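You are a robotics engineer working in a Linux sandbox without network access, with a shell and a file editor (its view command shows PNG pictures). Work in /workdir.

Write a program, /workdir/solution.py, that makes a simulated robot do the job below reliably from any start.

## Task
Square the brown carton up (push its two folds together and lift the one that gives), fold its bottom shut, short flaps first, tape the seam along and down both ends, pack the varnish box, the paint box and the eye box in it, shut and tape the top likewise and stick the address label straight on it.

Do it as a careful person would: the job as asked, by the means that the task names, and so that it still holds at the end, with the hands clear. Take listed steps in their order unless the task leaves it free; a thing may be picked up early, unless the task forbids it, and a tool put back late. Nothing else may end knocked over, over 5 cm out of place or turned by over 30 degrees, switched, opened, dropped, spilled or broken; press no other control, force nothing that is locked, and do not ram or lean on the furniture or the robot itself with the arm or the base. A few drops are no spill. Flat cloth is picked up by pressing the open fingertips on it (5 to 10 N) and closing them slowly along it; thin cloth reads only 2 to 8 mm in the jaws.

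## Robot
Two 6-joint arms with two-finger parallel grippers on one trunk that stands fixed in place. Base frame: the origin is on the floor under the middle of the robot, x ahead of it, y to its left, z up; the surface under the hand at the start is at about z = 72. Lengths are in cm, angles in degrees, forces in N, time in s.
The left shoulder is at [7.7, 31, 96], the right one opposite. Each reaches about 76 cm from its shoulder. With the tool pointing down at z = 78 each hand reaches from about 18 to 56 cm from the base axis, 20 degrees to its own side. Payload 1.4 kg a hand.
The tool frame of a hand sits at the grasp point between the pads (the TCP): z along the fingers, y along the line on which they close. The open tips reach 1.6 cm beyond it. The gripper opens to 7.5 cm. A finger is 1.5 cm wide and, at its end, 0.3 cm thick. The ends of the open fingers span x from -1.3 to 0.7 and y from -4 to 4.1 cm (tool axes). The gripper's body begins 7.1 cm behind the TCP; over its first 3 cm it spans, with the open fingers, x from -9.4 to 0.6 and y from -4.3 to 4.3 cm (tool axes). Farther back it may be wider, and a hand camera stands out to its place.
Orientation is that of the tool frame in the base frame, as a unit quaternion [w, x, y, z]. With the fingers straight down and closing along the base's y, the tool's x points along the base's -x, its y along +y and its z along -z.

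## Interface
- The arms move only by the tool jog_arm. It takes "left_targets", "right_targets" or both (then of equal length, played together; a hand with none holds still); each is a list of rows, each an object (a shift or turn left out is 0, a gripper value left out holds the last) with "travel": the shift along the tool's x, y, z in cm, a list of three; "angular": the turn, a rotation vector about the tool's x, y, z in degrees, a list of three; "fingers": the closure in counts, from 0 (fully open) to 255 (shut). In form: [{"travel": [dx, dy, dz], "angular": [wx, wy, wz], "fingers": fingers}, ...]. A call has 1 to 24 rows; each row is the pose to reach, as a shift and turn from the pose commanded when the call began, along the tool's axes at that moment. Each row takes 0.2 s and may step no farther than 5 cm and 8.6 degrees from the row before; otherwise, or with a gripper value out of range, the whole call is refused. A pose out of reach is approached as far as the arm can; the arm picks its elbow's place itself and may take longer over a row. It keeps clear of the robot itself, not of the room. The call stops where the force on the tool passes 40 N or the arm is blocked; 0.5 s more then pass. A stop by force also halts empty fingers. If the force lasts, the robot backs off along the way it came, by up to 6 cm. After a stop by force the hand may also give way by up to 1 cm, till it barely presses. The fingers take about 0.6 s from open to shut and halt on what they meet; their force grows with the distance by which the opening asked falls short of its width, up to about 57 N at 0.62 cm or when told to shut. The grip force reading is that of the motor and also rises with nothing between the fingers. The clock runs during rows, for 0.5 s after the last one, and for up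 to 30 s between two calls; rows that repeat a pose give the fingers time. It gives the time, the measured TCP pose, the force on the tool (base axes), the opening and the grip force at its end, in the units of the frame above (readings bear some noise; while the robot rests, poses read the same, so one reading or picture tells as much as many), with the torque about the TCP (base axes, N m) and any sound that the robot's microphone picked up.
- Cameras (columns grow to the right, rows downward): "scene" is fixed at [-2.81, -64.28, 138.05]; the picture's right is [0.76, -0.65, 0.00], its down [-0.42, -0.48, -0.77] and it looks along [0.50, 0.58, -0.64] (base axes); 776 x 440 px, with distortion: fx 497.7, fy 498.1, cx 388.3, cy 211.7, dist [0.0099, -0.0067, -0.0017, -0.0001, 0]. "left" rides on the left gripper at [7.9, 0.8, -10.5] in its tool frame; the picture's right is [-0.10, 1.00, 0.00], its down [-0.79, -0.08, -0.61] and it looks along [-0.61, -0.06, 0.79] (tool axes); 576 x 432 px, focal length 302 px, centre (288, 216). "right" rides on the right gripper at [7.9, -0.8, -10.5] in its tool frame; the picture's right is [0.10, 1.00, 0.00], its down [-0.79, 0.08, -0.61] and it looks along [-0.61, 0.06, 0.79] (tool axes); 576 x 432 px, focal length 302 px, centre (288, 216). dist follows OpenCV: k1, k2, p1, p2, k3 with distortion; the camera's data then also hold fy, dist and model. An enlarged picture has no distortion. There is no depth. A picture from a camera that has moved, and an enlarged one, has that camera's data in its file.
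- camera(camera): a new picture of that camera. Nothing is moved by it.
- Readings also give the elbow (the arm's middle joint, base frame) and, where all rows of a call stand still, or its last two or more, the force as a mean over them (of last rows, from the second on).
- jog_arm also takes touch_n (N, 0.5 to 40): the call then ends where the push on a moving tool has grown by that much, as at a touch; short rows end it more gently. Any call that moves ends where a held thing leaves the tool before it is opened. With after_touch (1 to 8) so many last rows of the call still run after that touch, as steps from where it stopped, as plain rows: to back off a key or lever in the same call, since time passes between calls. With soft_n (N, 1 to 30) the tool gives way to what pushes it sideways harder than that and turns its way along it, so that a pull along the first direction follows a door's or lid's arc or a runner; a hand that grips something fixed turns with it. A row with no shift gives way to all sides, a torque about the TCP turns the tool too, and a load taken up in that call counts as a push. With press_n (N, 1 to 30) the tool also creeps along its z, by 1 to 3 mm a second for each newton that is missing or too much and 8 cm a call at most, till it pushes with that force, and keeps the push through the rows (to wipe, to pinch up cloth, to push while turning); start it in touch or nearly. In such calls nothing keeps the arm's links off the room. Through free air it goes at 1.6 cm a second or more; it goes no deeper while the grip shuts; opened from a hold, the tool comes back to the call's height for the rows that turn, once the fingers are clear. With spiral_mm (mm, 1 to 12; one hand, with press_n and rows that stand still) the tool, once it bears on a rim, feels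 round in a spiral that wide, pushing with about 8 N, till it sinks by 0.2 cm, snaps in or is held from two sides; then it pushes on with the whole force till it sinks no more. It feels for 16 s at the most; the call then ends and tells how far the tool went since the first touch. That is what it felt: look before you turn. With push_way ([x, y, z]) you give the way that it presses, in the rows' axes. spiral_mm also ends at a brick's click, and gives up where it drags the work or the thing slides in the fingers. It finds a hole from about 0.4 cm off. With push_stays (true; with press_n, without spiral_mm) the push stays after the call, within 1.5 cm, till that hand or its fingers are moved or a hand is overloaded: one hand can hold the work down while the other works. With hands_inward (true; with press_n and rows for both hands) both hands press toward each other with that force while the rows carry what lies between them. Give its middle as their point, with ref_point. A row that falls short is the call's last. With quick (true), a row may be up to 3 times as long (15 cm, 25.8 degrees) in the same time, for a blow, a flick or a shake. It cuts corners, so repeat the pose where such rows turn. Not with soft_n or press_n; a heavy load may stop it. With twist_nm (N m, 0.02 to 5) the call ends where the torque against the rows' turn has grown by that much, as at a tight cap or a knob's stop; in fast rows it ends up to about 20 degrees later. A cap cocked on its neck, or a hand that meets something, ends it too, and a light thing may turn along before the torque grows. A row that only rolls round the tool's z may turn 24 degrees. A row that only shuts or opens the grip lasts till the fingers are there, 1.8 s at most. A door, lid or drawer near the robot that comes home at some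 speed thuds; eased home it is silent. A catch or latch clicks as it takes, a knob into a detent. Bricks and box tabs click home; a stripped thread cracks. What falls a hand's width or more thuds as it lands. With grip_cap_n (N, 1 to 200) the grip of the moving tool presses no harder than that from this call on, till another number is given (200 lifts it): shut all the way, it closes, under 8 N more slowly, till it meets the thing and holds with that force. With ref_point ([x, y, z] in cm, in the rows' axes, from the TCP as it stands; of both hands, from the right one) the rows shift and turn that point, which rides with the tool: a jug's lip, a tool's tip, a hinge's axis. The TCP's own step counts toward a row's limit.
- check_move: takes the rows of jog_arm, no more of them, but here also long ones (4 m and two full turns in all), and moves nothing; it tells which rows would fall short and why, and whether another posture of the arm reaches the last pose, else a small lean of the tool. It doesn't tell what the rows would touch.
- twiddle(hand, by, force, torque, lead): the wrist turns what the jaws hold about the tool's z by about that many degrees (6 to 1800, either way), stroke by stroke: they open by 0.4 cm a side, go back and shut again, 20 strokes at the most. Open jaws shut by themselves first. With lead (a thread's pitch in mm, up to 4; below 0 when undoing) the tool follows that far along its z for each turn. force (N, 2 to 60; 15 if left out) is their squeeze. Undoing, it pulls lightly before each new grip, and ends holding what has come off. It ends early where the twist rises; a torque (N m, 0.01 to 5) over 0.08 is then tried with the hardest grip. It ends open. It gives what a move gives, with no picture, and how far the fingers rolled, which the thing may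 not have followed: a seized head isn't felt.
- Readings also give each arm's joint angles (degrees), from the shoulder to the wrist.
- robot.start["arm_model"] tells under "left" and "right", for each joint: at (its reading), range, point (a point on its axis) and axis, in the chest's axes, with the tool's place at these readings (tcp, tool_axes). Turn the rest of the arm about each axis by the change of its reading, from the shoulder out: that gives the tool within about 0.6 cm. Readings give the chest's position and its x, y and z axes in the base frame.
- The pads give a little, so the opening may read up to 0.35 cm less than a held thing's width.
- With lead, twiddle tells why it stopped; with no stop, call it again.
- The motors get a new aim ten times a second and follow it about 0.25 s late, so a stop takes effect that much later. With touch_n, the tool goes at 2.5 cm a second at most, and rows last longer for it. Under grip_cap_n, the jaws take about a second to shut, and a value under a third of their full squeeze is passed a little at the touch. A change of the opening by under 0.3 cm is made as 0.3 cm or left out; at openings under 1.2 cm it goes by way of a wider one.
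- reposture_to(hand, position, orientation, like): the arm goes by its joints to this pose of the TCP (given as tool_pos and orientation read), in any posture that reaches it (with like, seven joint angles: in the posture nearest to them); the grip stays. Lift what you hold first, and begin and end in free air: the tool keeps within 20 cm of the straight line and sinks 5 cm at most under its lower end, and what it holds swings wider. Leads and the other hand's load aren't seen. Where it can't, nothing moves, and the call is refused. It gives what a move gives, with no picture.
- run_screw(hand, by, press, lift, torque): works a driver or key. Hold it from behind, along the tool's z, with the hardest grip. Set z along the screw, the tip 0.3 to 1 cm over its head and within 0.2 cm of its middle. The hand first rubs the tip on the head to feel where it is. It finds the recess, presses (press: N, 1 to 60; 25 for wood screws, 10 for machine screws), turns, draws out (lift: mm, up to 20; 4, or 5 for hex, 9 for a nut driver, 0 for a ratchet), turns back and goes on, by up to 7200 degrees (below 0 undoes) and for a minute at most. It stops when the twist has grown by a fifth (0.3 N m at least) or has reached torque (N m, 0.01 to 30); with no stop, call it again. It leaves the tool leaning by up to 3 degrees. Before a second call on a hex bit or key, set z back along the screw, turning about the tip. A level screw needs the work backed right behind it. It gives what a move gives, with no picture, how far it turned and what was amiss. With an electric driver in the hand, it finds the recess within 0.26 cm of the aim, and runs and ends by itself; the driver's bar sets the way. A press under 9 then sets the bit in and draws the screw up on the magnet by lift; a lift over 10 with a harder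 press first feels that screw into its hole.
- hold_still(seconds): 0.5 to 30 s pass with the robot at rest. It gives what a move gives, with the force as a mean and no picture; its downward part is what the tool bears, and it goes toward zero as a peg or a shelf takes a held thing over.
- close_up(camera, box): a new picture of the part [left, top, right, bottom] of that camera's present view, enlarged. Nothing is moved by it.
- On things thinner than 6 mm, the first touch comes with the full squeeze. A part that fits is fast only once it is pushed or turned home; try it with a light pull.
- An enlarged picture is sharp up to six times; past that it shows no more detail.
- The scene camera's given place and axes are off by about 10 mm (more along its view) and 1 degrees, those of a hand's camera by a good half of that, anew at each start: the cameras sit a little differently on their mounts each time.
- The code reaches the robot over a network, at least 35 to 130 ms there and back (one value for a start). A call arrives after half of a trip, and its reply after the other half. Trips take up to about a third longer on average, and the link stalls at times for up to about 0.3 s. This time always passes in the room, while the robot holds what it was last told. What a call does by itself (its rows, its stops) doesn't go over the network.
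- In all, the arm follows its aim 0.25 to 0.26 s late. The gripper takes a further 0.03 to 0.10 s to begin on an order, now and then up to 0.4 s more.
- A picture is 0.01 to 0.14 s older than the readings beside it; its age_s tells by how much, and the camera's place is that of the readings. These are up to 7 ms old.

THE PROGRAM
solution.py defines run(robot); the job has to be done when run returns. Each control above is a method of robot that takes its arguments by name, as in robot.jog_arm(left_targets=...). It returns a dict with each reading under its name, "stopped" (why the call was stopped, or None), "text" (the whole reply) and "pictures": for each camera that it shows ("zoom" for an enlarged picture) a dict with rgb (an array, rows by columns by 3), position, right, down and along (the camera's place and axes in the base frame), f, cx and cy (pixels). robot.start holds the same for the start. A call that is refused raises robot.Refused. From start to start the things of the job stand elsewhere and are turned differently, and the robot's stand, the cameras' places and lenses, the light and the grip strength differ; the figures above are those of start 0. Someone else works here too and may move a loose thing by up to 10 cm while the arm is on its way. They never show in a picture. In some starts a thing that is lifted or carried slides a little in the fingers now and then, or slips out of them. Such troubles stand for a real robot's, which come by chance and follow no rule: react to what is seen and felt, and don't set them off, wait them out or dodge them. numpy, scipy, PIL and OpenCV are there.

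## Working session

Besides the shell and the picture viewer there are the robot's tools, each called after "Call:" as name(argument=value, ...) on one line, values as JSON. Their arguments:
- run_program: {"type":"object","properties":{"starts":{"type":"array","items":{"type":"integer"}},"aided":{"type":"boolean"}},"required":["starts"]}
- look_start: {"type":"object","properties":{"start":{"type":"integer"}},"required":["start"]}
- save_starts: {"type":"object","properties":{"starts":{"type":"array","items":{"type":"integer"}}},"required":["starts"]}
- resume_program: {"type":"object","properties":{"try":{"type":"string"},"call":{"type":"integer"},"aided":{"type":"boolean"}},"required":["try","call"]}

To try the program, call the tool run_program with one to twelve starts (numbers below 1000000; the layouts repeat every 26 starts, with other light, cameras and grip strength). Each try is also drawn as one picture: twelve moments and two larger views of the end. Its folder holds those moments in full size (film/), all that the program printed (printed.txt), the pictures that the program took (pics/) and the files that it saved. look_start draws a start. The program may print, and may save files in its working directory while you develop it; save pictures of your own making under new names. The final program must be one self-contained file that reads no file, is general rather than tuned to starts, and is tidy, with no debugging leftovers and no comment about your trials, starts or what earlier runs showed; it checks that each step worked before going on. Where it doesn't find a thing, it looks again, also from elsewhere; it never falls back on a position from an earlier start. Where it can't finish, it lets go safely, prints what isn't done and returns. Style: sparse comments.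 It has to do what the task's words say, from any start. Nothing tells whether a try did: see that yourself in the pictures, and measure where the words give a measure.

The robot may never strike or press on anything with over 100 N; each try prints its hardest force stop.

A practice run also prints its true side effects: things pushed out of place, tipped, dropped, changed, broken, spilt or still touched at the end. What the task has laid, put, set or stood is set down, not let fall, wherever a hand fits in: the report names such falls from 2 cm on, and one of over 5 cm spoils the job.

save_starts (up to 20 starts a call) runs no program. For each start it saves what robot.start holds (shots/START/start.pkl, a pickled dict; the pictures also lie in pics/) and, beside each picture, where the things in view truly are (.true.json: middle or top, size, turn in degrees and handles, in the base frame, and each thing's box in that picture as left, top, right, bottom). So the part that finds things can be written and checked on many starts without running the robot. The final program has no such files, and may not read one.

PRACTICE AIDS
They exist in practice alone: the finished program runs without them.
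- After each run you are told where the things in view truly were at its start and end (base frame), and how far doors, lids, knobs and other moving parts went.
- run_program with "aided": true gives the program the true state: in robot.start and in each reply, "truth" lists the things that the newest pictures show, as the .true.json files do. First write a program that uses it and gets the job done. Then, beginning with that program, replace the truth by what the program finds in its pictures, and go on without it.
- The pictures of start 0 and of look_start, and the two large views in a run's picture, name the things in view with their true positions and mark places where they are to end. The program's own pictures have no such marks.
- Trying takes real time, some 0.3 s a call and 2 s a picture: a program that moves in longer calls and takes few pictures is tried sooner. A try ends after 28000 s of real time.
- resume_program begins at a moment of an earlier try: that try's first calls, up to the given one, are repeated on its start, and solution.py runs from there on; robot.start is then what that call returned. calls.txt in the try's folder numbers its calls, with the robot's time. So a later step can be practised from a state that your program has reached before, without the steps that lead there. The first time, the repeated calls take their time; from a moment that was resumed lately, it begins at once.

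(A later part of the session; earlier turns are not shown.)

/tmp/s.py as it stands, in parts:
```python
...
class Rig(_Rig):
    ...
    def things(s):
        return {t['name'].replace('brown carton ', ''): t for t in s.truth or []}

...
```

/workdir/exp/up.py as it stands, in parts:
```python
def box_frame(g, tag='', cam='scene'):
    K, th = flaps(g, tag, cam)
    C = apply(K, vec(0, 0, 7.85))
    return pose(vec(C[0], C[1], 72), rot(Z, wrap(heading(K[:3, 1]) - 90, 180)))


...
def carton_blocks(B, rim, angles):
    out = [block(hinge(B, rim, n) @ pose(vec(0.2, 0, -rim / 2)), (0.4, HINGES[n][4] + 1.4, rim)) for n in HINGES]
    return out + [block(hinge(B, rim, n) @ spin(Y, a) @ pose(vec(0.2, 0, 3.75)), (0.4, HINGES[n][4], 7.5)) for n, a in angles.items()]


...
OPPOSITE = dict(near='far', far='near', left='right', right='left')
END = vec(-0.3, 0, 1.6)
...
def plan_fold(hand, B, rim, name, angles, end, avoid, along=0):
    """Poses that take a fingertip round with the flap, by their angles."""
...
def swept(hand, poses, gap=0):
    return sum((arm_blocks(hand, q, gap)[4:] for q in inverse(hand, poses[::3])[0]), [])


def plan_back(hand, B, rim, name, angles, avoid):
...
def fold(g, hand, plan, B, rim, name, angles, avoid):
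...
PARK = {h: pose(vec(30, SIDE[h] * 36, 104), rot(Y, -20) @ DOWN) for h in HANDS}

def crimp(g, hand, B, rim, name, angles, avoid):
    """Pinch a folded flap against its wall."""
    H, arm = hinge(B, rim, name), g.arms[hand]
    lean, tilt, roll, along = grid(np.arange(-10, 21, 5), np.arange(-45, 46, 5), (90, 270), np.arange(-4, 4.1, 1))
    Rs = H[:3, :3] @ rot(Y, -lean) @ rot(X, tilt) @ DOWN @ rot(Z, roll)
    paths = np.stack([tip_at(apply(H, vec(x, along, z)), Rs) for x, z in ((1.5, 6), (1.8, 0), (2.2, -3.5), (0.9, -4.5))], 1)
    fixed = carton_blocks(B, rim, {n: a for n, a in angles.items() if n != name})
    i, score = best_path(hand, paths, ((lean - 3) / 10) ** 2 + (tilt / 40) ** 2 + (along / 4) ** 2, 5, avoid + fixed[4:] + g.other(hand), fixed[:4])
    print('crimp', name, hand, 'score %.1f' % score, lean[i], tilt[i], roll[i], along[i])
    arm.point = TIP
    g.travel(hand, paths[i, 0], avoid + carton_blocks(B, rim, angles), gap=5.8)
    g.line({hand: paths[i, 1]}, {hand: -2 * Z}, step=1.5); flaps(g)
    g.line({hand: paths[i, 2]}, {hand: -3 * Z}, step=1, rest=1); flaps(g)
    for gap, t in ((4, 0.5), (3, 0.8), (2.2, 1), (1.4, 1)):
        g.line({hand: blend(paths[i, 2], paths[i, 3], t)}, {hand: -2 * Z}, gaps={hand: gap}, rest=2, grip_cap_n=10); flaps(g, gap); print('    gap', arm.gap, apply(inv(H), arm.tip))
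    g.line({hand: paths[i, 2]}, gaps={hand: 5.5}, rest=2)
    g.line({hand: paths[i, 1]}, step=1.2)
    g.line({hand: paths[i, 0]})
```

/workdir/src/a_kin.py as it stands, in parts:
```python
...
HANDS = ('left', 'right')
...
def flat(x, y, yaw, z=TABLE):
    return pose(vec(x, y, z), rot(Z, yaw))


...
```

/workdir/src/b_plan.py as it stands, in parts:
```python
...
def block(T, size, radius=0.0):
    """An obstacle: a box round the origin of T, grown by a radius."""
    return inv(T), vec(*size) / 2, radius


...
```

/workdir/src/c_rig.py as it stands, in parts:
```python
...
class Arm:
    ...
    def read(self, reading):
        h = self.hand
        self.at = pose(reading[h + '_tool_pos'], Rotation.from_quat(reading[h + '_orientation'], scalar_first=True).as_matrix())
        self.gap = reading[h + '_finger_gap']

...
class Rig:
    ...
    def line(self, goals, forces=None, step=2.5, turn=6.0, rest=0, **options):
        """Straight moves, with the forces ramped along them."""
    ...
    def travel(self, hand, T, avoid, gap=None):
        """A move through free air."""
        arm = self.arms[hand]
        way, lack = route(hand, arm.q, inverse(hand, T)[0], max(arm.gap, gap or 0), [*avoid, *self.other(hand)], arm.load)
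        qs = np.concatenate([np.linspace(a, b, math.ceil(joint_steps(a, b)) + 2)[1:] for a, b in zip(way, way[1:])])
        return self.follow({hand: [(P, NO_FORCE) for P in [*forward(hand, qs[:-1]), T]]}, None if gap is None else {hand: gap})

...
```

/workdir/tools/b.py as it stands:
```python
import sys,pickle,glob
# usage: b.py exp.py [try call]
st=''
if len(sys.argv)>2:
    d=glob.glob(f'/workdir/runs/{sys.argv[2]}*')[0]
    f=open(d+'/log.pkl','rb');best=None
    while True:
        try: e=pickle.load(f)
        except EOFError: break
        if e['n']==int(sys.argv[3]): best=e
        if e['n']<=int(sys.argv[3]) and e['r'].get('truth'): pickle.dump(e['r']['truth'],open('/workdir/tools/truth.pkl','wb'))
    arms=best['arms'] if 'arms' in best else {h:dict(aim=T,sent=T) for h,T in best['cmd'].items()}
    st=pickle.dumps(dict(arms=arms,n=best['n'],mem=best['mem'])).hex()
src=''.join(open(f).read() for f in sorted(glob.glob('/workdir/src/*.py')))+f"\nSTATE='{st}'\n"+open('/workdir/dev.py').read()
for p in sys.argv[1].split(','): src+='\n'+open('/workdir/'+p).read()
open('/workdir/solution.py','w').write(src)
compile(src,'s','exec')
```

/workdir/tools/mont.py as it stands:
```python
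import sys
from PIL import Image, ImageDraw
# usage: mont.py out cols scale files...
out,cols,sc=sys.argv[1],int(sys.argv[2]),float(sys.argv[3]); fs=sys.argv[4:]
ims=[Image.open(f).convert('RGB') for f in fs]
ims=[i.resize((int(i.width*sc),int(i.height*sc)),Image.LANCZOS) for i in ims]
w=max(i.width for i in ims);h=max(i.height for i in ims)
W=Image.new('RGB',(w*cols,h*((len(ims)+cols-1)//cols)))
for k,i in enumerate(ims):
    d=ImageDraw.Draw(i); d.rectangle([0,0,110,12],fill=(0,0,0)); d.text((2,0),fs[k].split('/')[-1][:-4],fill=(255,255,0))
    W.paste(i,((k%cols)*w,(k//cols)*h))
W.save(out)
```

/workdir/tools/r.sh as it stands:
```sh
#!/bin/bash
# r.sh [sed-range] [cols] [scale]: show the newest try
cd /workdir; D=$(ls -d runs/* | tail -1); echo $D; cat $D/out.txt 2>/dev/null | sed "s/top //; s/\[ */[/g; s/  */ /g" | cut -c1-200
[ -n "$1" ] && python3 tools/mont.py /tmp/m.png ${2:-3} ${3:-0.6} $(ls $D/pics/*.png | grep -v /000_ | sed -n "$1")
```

```bash
cd /workdir && tools/r.sh
```

```text
runs/042_start30
121 free C [41.3 -7.9 84.6] hd -9 [-0. 0. -1.] roll 0 th 87.4 Bl=64 Br=62
crimp left left score 2.6 10 10 270 -3.0
126 C [41.3 -7.8 84.6] hd -9 [0. 0. -1.] roll 0 th 87.4 Bl=94 Br=62
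128 C [41.3 -7.8 84.6] hd -9 [0. 0. -1.] roll 0 th 87.4 Bl=128 Br=62
130 4 C [41.4 -7.6 84.6] hd -9 [0. 0. -1.] roll 0 th 87.0 Bl=139 Br=62
 gap 3.92 [1.86 -2.88 -3.95]
132 3 C [41.4 -7.7 84.7] hd -9 [-0. -0. -1.] roll -0 th 87.0 Bl=150 Br=62
 gap 2.84 [1.5 -2.89 -4.05]
134 2.2 C [41.3 -7.8 84.6] hd -9 [0. 0. -1.] roll 0 th 87.0 Bl=157 Br=62
 gap 2.2 [1.29 -2.89 -4.19]
136 1.4 C [41.3 -8. 84.6] hd -8 [0. 0. -1.] roll 0 th 87.0 Bl=168 Br=62
 gap 1.32 [1.1 -2.89 -4.3 ]
141 after C [41.2 -7.2 84.6] hd -11 [-0. -0. -1.] roll -0 th 87.1 Br=62
crimp right right score 2.6 10 -10 90 3.0
144 C [41.2 -7.2 84.6] hd -11 [-0. -0. -1.] roll -0 th 87.3 Bl=104 Br=78
146 C [42.9 -7.5 84.5] hd -11 [-0. 0. -1.] roll -0 th 87.3 Bl=104 Br=78 Tb=13 Tf=-12
148 4 C [43.4 -6.4 84.6] hd -10 [0. -0. -1.] roll -0 th 87.3 Bl=104 Br=77 Tb=7 Tf=-10
 gap 4.28 [2.09 0.95 -0.19]
150 3 C [43.8 -5.9 84.6] hd -9 [0. -0. -1.] roll -0 th 87.3 Bl=104 Br=76 Tb=6 Tf=-9
 gap 3.04 [2.23 0.49 -0.34]
152 2.2 C [44.1 -5.4 84.6] hd -9 [0. -0. -1.] roll 0 th 87.3 Bl=104 Br=76 Tb=5 Tf=-8
 gap 2.16 [2.31 0.19 -0.48]
154 1.4 C [44.2 -5.1 84.6] hd -9 [-0. -0. -1.] roll -0 th 87.4 Bl=103 Br=78 Tb=3 Tf=-6
 gap 1.48 [2.31 0.16 -0.57]
159 after C [42.3 -5.8 84.6] hd -11 [-0. -0. -1.] roll -0 th 87.4 Br=62
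fold far right score 2.4 flank 43 back -10 z [0.53 0. -0.85] [0.53 0. -0.85] x [-0.8 0.34 -0.5 ]
back near left score 9.3 [0.48 -0.82 -0.31] [0.88 0.45 0.17]
167 10/15 n=5.0 C [42.4 -6.7 84.7] hd -13 [0. -0. -1.] roll -0 th 92.4 Bb=10 Bl=94 Br=62
 [4. 0.35 -3.5 ] [-0.56 -0. 6.42]
170 10/25 n=6.8 C [42.1 -6.6 84.8] hd -13 [0.01 -0. -1. ] roll 0 th 92.5 Bb=11 Bl=94 Br=62 Tf=2
 [6.84 -0.13 -5.3 ] [0.01 0.09 6.48]
173 15/30 n=9.2 C [42.1 -6.6 84.7] hd -13 [0.01 -0. -1. ] roll 0 th 92.5 Bb=11 Bl=94 Br=63 Tf=3
 [8.78 -0.18 -6.9 ] [0.13 0.13 6.36]
178 after C [40.6 -5.6 84.6] hd -7 [-0. -0. -1.] roll -0 th 87.8 Bl=93 Br=62
fold near left score 5.6 flank 34 back -6 z [-0.32 -0.56 -0.77] [-0.32 -0.56 -0.77] x [0.38 0.66 -0.64]
back far right score 23.4 [0. 0.74 -0.67] [-0.17 -0.66 -0.73]
187 10/15 n=5.0 C [40.6 -5.8 84.6] hd -8 [0. 0. -1.] roll 0 th 88.4 Bb=3 Bf=8 Bl=93 Br=62 Tb=2 Tf=-2
 [5.07 -1.07 -4.7 ] [-0.34 -0.07 6.47]
190 10/25 n=6.8 C [40.7 -5.8 84.6] hd -8 [0. 0. -1.] roll 0 th 88.4 Bb=3 Bf=8 Bl=93 Br=62 Tb=3 Tf=-2
 [8.35 -1.46 -7.3 ] [-0.2 -0.08 6.48]
193 10/25 n=9.8 C [40.7 -5.8 84.6] hd -8 [0. 0. -1.] roll 0 th 88.5 Bb=3 Bf=8 Bl=93 Br=62 Tb=3 Tf=-2
 [10.67 -1.47 -8.9 ] [-0.07 -0.03 6.44]
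198 after C [41.9 -6. 84.6] hd -8 [-0.01 0. -1. ] roll -0 th 88.5 Bb=-2 Bf=2 Bl=93 Br=62 Tb=10
```

```bash
cd /workdir
python3 - <<'EOF'
s=open('/workdir/exp/up.py').read()
s=s.replace("def crimp(g, hand, B, rim, name, angles, avoid):","def crimp(g, hand, B, rim, name, angles, avoid, last=2.0):")
s=s.replace("((1.5, 6), (1.8, 0), (2.2, -3.5), (0.9, -4.5))","((1.2, 6), (1.3, 0), (1.6, -3), (last / 2 - 0.2, -4.8))").replace("gap=5.8","gap=6.5")
s=s.replace("((4, 0.5), (3, 0.8), (2.2, 1), (1.4, 1))","((4.8, 0.5), (last, 1))")
open('/workdir/exp/up.py','w').write(s)
EOF
cat > exp/e1.py <<'EOF'
def long_flap(g, hand, name, A, avoid):
    B = box_frame(g, 'before')
    holder = HANDS[hand == 'left']
    plan = plan_fold(hand, B, 17.6, name, A, 90, avoid)
    back = plan_back(holder, B, 17.6, OPPOSITE[name], A, avoid + swept(hand, plan[0][1::2]))
    g.travel(hand, PARK[hand], avoid + carton_blocks(B, 17.6, A))
    g.arms[holder].point = END
    g.travel(holder, back[0], avoid + carton_blocks(B, 17.6, A), gap=0)
    g.line({holder: back[1]}, step=1)
    fold(g, hand, plan, B, 17.6, name, A, avoid)
    g.line({holder: back[0]})
    g.travel(holder, PARK[holder], avoid + carton_blocks(B, 17.6, A))


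@guarded
def run(g):
    A = dict(near=0, far=0, left=90, right=62)
    avoid = [block(flat(69.2, -22, 0, 85.3), (19.3, 42, 26.5))]
    for last in (3.6, 2.9, 2.2, 1.4):
        B = box_frame(g, 'free')
        crimp(g, 'right', B, 17.6, 'right', A, avoid, last)
        long_flap(g, 'right', 'far', A, avoid)
        B = box_frame(g, 'after')
        if g.things().get('back bottom flap', {}).get('now', 0) > 25:
            break
    A.update(far=45, right=90)
    long_flap(g, 'left', 'near', A, avoid)
    box_frame(g, 'after')
EOF
python3 tools/b.py exp/up.py,exp/e1.py 042_start30 141 && time python3 tools/dry.py 30 v | grep -v "^ \|^[0-9]" | tail -4
```

```text
back near left score 9.4 [ 0.48 -0.82 -0.31] [0.88 0.45 0.17]
fold near left score 6.3 flank 38 back -15 z [-0.37 -0.64 -0.67] [-0.37 -0.64 -0.67] x [ 0.61  0.37 -0.7 ]
back far right score 12.0 [ 0.    0.74 -0.67] [-0.17 -0.66 -0.73]
calls 167 rows 847
real	0m5.814s
user	0m9.178s
sys	0m0.320s
```

Call:
resume_program(try="042_start30", call=141, aided=true)

```text
start 30: the program ran to its end; ended at 374 s after 146 calls; force stops 0; side effects: none; picture: runs/043_start30/film.png
truly, at the start (base frame, cm): brown carton middle [38.8, -14.5, 72.2], turned -90.0 degrees; varnish box middle [31.3, 28.8, 74.1], turned 90.0 degrees; brown carton inside top [34.3, -14.5, 79.8], turned -90.0 degrees; paint box middle [27.0, 3.2, 73.6], turned -145.0 degrees; eye box middle [27.3, 19.8, 73.4], turned -170.0 degrees; address label middle [50.3, 12.0, 79.5], turned -90.0 degrees; brown carton left wall middle [38.8, -11.5, 72.8], turned to 2.0 degrees (shut 90.0, open 0.0); brown carton left bottom flap middle [30.3, -11.5, 72.8], turned to 0.0 degrees (shut 90.0, open 0.0); brown carton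 front bottom flap middle [29.9, -14.5, 72.2], turned to 0.0 degrees (shut 90.0, open 0.0); brown carton left top flap middle [47.3, -11.5, 72.8], turned to 0.0 degrees (shut 90.0, open 0.0); brown carton front top flap middle [47.7, -14.5, 72.2], turned to 0.0 degrees (shut 90.0, open 0.0); label feeder middle [52.9, 12.0, 75.7], turned -90.0 degrees; brown carton back wall middle [38.8, -29.5, 73.1], turned to 178.0 degrees (shut 90.0, open 0.0); brown carton back bottom flap middle [29.9, -29.5, 73.1], turned to 0.0 degrees (shut 90.0, open 0.0); brown carton back top flap middle [47.7, -29.5, 73.1], turned to 0.0 degrees (shut 90.0, open 0.0); brown carton right wall middle [38.8, -32.5, 72.4], turned to 2.0 degrees (shut 90.0, open 0.0)
truly, at the end (base frame, cm): brown carton middle [37.9, -16.1, 87.5], turned 173.0 degrees; varnish box middle [31.3, 28.8, 74.1], turned 90.0 degrees; brown carton inside top [37.4, -20.6, 79.9], turned 173.0 degrees; paint box middle [27.0, 3.9, 73.6], turned -157.0 degrees; eye box middle [27.3, 19.8, 73.4], turned -170.0 degrees; address label middle [50.3, 12.0, 79.5], turned -90.0 degrees; brown carton front top flap middle [39.0, -7.3, 87.5], turned to 1.3 degrees (shut 90.0, open 0.0); brown carton right top flap middle [28.1, -6.4, 79.9], turned to -1.3 degrees (shut 90.0, open 0.0); brown carton front bottom flap middle [36.9, -25.0, 87.6], turned to -0.7 degrees (shut 90.0, open 0.0); brown carton right wall middle [27.2, -14.8, 79.9], turned to 88.6 degrees (shut 90.0, open 0.0); brown carton left wall middle [48.4, -17.4, 79.8], turned to 88.6 degrees (shut 90.0, open 0.0); brown carton left bottom flap middle [44.0, -21.5, 79.9], turned to 91.1 degrees (shut 90.0, open 0.0); brown carton back top flap middle [38.7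, -7.3, 72.5], turned to 5.0 degrees (shut 90.0, open 0.0); brown carton right bottom flap middle [30.0, -21.2, 79.8], turned to 70.6 degrees (shut 90.0, open 0.0); brown carton back wall middle [37.6, -16.1, 72.2], turned to 91.4 degrees (shut 90.0, open 0.0); label feeder middle [52.9, 12.0, 75.7], turned -90.0 degrees
truly, parts that move: brown carton left wall turns from 90 (shut) to 0 (open) degrees: 2 at the start, 2 to 92.5 on the way, 88.6 at the end; brown carton left bottom flap turns from 90 (shut) to 0 (open) degrees: 0 at the start, 0 to 167.9 on the way, 91.1 at the end; brown carton front bottom flap turns from 90 (shut) to 0 (open) degrees: 0 at the start, -1.3 to 0 on the way, -0.7 at the end; brown carton left top flap turns from 90 (shut) to 0 (open) degrees: 0 at the start, -0.1 to 1.3 on the way, 1.2 at the end; brown carton front top flap turns from 90 (shut) to 0 (open) degrees: 0 at the start, 0 to 3.4 on the way, 1.3 at the end; brown carton back wall turns from 90 (shut) to 0 (open) degrees: 178 at the start, 87.5 to 178 on the way, 91.4 at the end; brown carton back bottom flap turns from 90 (shut) to 0 (open) degrees: 0 at the start, -0.2 to 18.4 on the way, 4.2 at the end; brown carton back top flap turns from 90 (shut) to 0 (open) degrees: 0 at the start, -0.1 to 7.2 on the way, 5 at the end
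```

```bash
cd /workdir && tools/r.sh | grep -v "^fold\|^back" | sed 's/\[-*0\.[0-9]* -*0\.[0-9]* -1\. *\] roll -*0//'
```

```text
runs/043_start30
142 free C [41.2 -7.2 84.6] hd -11  th 87.1 Br=62
crimp right right score 2.8 15 -10 90 3.0
145 C [41.2 -7.2 84.6] hd -11  th 87.3 Bl=107 Br=76
147 C [41.2 -7.2 84.6] hd -11  th 87.4 Bl=93 Br=108
149 4.8 C [41.3 -7. 84.6] hd -11  th 87.4 Bl=93 Br=123
 gap 4.8 [1.52 3.05 -3.99]
151 3.6 C [41.5 -6.5 84.6] hd -11  th 87.4 Bl=93 Br=139
 gap 3.6 [1.51 2.97 -4.64]
155 before C [41.4 -7. 84.6] hd -10  th 87.4 Bl=93 Br=72
164 10/15 n=5.0 C [41.5 -7.6 84.6] hd -12  th 91.5 Bb=14 Bl=93 Br=72
 [3.66 0.55 -3.7 ] [-0.06 -0.16 6.33]
167 20/30 n=6.2 C [41.4 -7.7 84.7] hd -12  th 92.5 Bb=18 Bl=93 Br=73 Tf=2
 [6.31 0.51 -4.6 ] [0.72 -0.32 6.14]
170 20/35 n=8.6 C [41.2 -7.6 84.7] hd -12  th 92.5 Bb=18 Bl=93 Br=74 Tf=3
 [8.45 0.48 -6.6 ] [0.98 -0.23 6.03]
177 after C [40.3 -7. 84.6] hd -9  th 89.4 Bb=7 Bl=93 Br=73
178 free C [40.3 -7. 84.6] hd -9  th 89.4 Bb=7 Bl=93 Br=73
crimp right right score 2.3 15 -15 90 2.0
181 C [33.8 -10.1 84.7] hd -48  th 88.6 Bb=5 Bl=93 Br=72
183 C [34. -10.6 84.7] hd -48  th 89.4 Bb=7 Bl=93 Br=72 Tb=4
STOP 184 stopped in row 3 (right hand): the held thing left the tool; the commanded pose is now the measured one
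185 4.8 C [36.8 -9.2 85.4] hd -55 [-0.07 0.1 -0.99] roll 0 th 89.2 Bb=6 Bl=93 Br=72 Tb=6
 gap 4.68 [1.82 -2.77 1.38]
187 2.9 C [34.3 -4.7 85.3] hd -84 [-0.08 0.77 -0.64] roll 0 th 91.1 Bb=12 Bl=93 Br=72 Tb=7
 gap 2.92 [0.73 3.53 -6.3 ]
191 before C [34.9 -6.1 84.8] hd -83 [-0.11 0.83 -0.55] roll 0 th 89.2 Bb=6 Bl=92 Br=72 Tb=7
198 35/15 n=5.0 C [36. -15.1 79.8] hd -83 [-0.13 0.99 0. ] roll -0 th 89.3 Bl=91 Br=71 Tb=5
 [0.04 -0.51 2.1 ] [2.61 0.05 4.8 ]
201 90/80 n=3.5 C [36. -15.1 79.9] hd -83 [-0.13 0.99 0. ] roll -0 th 89.3 Bb=6 Bl=91 Br=71 Tb=5
 [-0.72 -0.92 3.1 ] [5.66 0.9 -0.15]
207 after C [36. -15.1 79.9] hd -83 [-0.13 0.99 0. ] roll -0 th 89.3 Bb=6 Bl=91 Br=71 Tb=5
208 free C [36. -15.1 79.9] hd -83 [-0.13 0.99 0. ] roll -0 th 89.3 Bb=6 Bl=91 Br=71 Tb=5
crimp right right score 2.3 15 20 270 -1.0
211 C [36. -15.1 79.9] hd -83 [-0.13 0.99 0. ] roll -0 th 89.3 Bb=6 Bl=91 Br=71 Tb=5
213 C [36.6 -14.7 79.8] hd -83 [-0.13 0.99 -0. ] roll -0 th 88.5 Bb=4 Bl=91 Br=71 Tb=5
215 4.8 C [36.9 -14.4 79.8] hd -82 [-0.13 0.99 0. ] roll -0 th 88.0 Bb=2 Bl=91 Br=71 Tb=5
 gap 4.96 [1.73 -0.76 -3.23]
217 2.2 C [37.2 -14. 79.8] hd -82 [-0.14 0.99 0. ] roll -0 th 88.0 Bb=2 Bl=91 Br=71 Tb=5
 gap 3.36 [2.87 -0.54 -3.23]
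221 before C [37.1 -14.1 79.9] hd -82 [-0.14 0.99 0. ] roll -0 th 88.7 Bb=4 Bl=91 Br=71 Tb=5
229 35/15 n=5.0 C [37.1 -14.1 79.9] hd -82 [-0.14 0.99 0. ] roll -0 th 88.7 Bb=4 Bl=91 Br=71 Tb=5
 [0.43 -0.56 3.1 ] [2.46 0.5 4.51]
232 90/85 n=3.5 C [37.1 -14.1 79.9] hd -82 [-0.14 0.99 0. ] roll -0 th 88.7 Bb=4 Bl=91 Br=71 Tb=5
 [-0.52 -0.84 3. ] [5.61 1.05 -0.53]
238 after C [38.7 -12.2 79.9] hd -88 [-0.04 1. 0. ] roll -0 th 88.7 Bb=4 Bl=91 Br=71 Tb=5
239 free C [38.7 -12.2 79.9] hd -88 [-0.04 1. 0. ] roll -0 th 88.7 Bb=4 Bl=91 Br=71 Tb=5
crimp right right score 1.9 10 10 270 -3.0
242 C [38.7 -12.2 79.9] hd -88 [-0.04 1. 0. ] roll -0 th 88.7 Bb=4 Bl=91 Br=71 Tb=5
244 C [39. -12.1 79.8] hd -88 [-0.04 1. 0. ] roll -0 th 87.4 Bl=91 Br=71 Tb=5
246 4.8 C [39.5 -12. 79.8] hd -88 [-0.04 1. -0. ] roll 0 th 87.4 Bl=91 Br=71 Tb=5
 gap 4.96 [1.75 -2.99 -2.82]
248 1.4 C [39.5 -12. 79.8] hd -88 [-0.04 1. -0. ] roll 0 th 87.4 Bl=91 Br=71 Tb=5
 gap 3.52 [2.46 -3.02 -2.8 ]
252 before C [39.8 -11.7 79.9] hd -87 [-0.04 1. 0. ] roll -0 th 88.6 Bb=4 Bl=91 Br=71 Tb=5
259 35/15 n=5.0 C [39.8 -12.6 79.8] hd -87 [-0.05 1. -0. ] roll -0 th 88.6 Bb=4 Bl=91 Br=71 Tb=5
 [0.4 0.08 2.9 ] [2.42 0.65 4.4 ]
262 90/85 n=3.5 C [39.8 -12.6 79.8] hd -87 [-0.05 1. -0. ] roll -0 th 88.6 Bb=4 Bl=91 Br=71 Tb=5
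 [-0.63 -0.57 2.6 ] [5.46 1.38 -0.78]
268 after C [39.8 -12.3 79.9] hd -88 [-0.03 1. 0. ] roll -0 th 88.6 Bb=4 Bl=91 Br=71 Tb=5
269 before C [39.8 -12.3 79.9] hd -88 [-0.03 1. 0. ] roll -0 th 88.6 Bb=4 Bl=91 Br=71 Tb=5
277 35/15 n=5.0 C [39.8 -11.4 80.3] hd -88 [-0.03 1. -0.09] roll 0 th 88.6 Bb=4 Bl=91 Br=71 Tb=5
 [0.67 -0.92 0.9 ] [3.07 -0.85 4.8 ]
280 90/85 n=3.5 C [39.8 -11.4 80.3] hd -88 [-0.03 1. -0.09] roll 0 th 88.6 Bb=4 Bl=91 Br=71 Tb=5
 [-0.53 -0.98 0.7 ] [4.91 -1.07 -0.95]
287 after C [37.9 -16.1 79.8] hd -97 [0.12 0.99 -0. ] roll -0 th 88.6 Bl=91 Br=71 Tb=5
```

```bash
cd /workdir
sed -i 's/for last in (3.6, 2.9, 2.2, 1.4):/for last in (1.9,):/' exp/e1.py && python3 tools/b.py exp/up.py,exp/e1.py 042_start30 141 && python3 tools/dry.py 30 | tail -2
```

```text
200 after C [41.2 -7.2 84.6] hd -11 top [-0. -0. -1.] roll -0 th 87.1 Br=62
calls 59 rows 296
```

Call:
resume_program(try="042_start30", call=141, aided=true)

```text
start 30: the program ran to its end; ended at 239 s after 54 calls; force stops 0; side effects: order carton front bottom is still touched; picture: runs/044_start30/film.png
truly, at the start (base frame, cm): brown carton middle [38.8, -14.5, 72.2], turned -90.0 degrees; varnish box middle [31.3, 28.8, 74.1], turned 90.0 degrees; brown carton inside top [34.3, -14.5, 79.8], turned -90.0 degrees; paint box middle [27.0, 3.2, 73.6], turned -145.0 degrees; eye box middle [27.3, 19.8, 73.4], turned -170.0 degrees; address label middle [50.3, 12.0, 79.5], turned -90.0 degrees; brown carton left wall middle [38.8, -11.5, 72.8], turned to 2.0 degrees (shut 90.0, open 0.0); brown carton left bottom flap middle [30.3, -11.5, 72.8], turned to 0.0 degrees (shut 90.0, open 0.0); brown carton front bottom flap middle [29.9, -14.5, 72.2], turned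 to 0.0 degrees (shut 90.0, open 0.0); brown carton left top flap middle [47.3, -11.5, 72.8], turned to 0.0 degrees (shut 90.0, open 0.0); brown carton front top flap middle [47.7, -14.5, 72.2], turned to 0.0 degrees (shut 90.0, open 0.0); label feeder middle [52.9, 12.0, 75.7], turned -90.0 degrees; brown carton back wall middle [38.8, -29.5, 73.1], turned to 178.0 degrees (shut 90.0, open 0.0); brown carton back bottom flap middle [29.9, -29.5, 73.1], turned to 0.0 degrees (shut 90.0, open 0.0); brown carton back top flap middle [47.7, -29.5, 73.1], turned to 0.0 degrees (shut 90.0, open 0.0); brown carton right wall middle [38.8, -32.5, 72.4], turned to 2.0 degrees (shut 90.0, open 0.0)
truly, at the end (base frame, cm): brown carton middle [33.9, -5.0, 84.6], turned -108.0 degrees; varnish box middle [31.3, 28.8, 74.1], turned 90.0 degrees; brown carton inside top [41.2, -7.4, 89.1], turned -108.0 degrees; paint box middle [27.5, 1.0, 73.6], turned -154.0 degrees; eye box middle [27.3, 19.8, 73.4], turned -170.0 degrees; address label middle [50.3, 12.0, 79.5], turned -90.0 degrees; brown carton front bottom flap middle [34.0, -5.1, 93.5], turned to 2.7 degrees (shut 90.0, open 0.0); brown carton right bottom flap middle [39.0, -14.2, 90.5], turned to 71.5 degrees (shut 90.0, open 0.0); brown carton left bottom flap middle [43.2, -0.9, 89.1], turned to 93.1 degrees (shut 90.0, open 0.0); brown carton back bottom flap middle [48.0, -9.8, 93.5], turned to 6.1 degrees (shut 90.0, open 0.0); brown carton left wall middle [44.5, 2.7, 84.6], turned to 89.2 degrees (shut 90.0, open 0.0); brown carton right wall middle [37.9, -17.7, 84.6], turned to 89.2 degrees (shut 90.0, open 0.0); brown carton back wall middle [48.4, -10.0, 84.6], turned to 90.8 degrees (shut 90.0, open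 0.0); brown carton front top flap middle [33.8, -5.0, 75.8], turned to -1.7 degrees (shut 90.0, open 0.0); brown carton left top flap middle [44.5, 2.7, 76.2], turned to -0.1 degrees (shut 90.0, open 0.0); brown carton right top flap middle [37.8, -17.6, 76.2], turned to 0.1 degrees (shut 90.0, open 0.0)
truly, parts that move: brown carton left wall turns from 90 (shut) to 0 (open) degrees: 2 at the start, 2 to 92.5 on the way, 89.2 at the end; brown carton left bottom flap turns from 90 (shut) to 0 (open) degrees: 0 at the start, 0 to 117.6 on the way, 93.1 at the end; brown carton front bottom flap turns from 90 (shut) to 0 (open) degrees: 0 at the start, -0.5 to 12.9 on the way, 2.7 at the end; brown carton left top flap turns from 90 (shut) to 0 (open) degrees: 0 at the start, -0.1 to 0 on the way, -0.1 at the end; brown carton front top flap turns from 90 (shut) to 0 (open) degrees: 0 at the start, -1.7 to 3.3 on the way, -1.7 at the end; brown carton back wall turns from 90 (shut) to 0 (open) degrees: 178 at the start, 87.5 to 178 on the way, 90.8 at the end; brown carton back bottom flap turns from 90 (shut) to 0 (open) degrees: 0 at the start, -0.2 to 17.7 on the way, 6.1 at the end; brown carton back top flap turns from 90 (shut) to 0 (open) degrees: 0 at the start, 0 to 8.1 on the way, 2 at the end
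```

```bash
cd /workdir && sed -i 's|sed "s/top //; |sed "s/top //; s/\\[ *-*0\\.[0-9]* *-*0\\.[0-9]* *-*1\\. *\\] roll -*0//; |' tools/r.sh && tools/r.sh
```

```text
runs/044_start30
142 free C [41.2 -7.2 84.6] hd -11 th 87.1 Br=62
crimp right right score 2.3 15 -20 90 1.0
145 C [41.2 -7.2 84.6] hd -11 th 87.3 Bl=107 Br=75
147 C [41.2 -7.2 84.6] hd -11 th 87.4 Bl=93 Br=107
149 4.8 C [41.3 -7. 84.6] hd -11 th 87.4 Bl=93 Br=120
 gap 4.84 [1.32 1.05 -3.88]
151 1.9 C [41.4 -6.6 84.6] hd -11 th 87.4 Bl=93 Br=139
 gap 3.4 [1. 0.97 -4.54]
155 before C [41.5 -6.7 84.6] hd -11 th 87.4 Bl=93 Br=71
fold far right score 2.4 flank 43 back -10 z [0.53 0. -0.85] [0.53 0. -0.85] x [-0.8 0.34 -0.5 ]
back near left score 9.1 [0.48 -0.82 -0.31] [0.88 0.45 0.17]
163 10/15 n=5.0 C [41.8 -7.4 84.6] hd -13 th 91.9 Bb=15 Bl=93 Br=72
 [3.97 0.56 -3.6 ] [-0.07 -0.21 6.32]
166 15/30 n=6.2 C [41.6 -7.4 84.7] hd -13 th 92.5 Bb=17 Bl=93 Br=72 Tf=2
 [6.1 0.05 -4.7 ] [0.53 -0.19 6.17]
169 20/35 n=8.6 C [41.4 -7.3 84.6] hd -12 th 92.5 Bb=18 Bl=93 Br=73 Tf=3
 [8.43 0.09 -6.6 ] [0.8 -0.17 6.09]
176 after C [40.4 -6.7 84.6] hd -9 th 89.3 Bb=6 Bl=93 Br=72
177 before C [40.4 -6.7 84.6] hd -9 th 89.3 Bb=6 Bl=93 Br=72
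fold near left score 5.8 flank 32 back -6 z [-0.32 -0.56 -0.77] [-0.32 -0.56 -0.77] x [0.38 0.66 -0.64]
back far right score 18.3 [0. 0.74 -0.67] [-0.17 -0.66 -0.73]
185 5/15 n=5.0 C [38.9 -6.8 84.6] hd -17 th 89.0 Bb=6 Bf=11 Bl=93 Br=71
 [6.03 -1.69 -6.3 ] [-1.01 0.17 6.85]
188 5/20 n=7.4 C [39. -6.7 84.6] hd -18 th 88.8 Bb=5 Bf=12 Bl=93 Br=72
 [8.95 -2.25 -8.3 ] [-0.77 0.26 6.8 ]
195 after C [41.2 -7.4 84.6] hd -18 th 89.2 Bb=6 Bf=3 Bl=93 Br=72 Tf=-2
```

```bash
cd /workdir; ls; ls runs | tail -15
```

```text
dev.py
exp
kin.py
lib.py
pics
runs
shots
solution.py
src
start0
tools
030_start51
031_start30
032_start30
033_start30
034_start30
035_start30
036_start30
037_start30
038_start30
039_start30
040_start30
041_start30
042_start30
043_start30
044_start30
```

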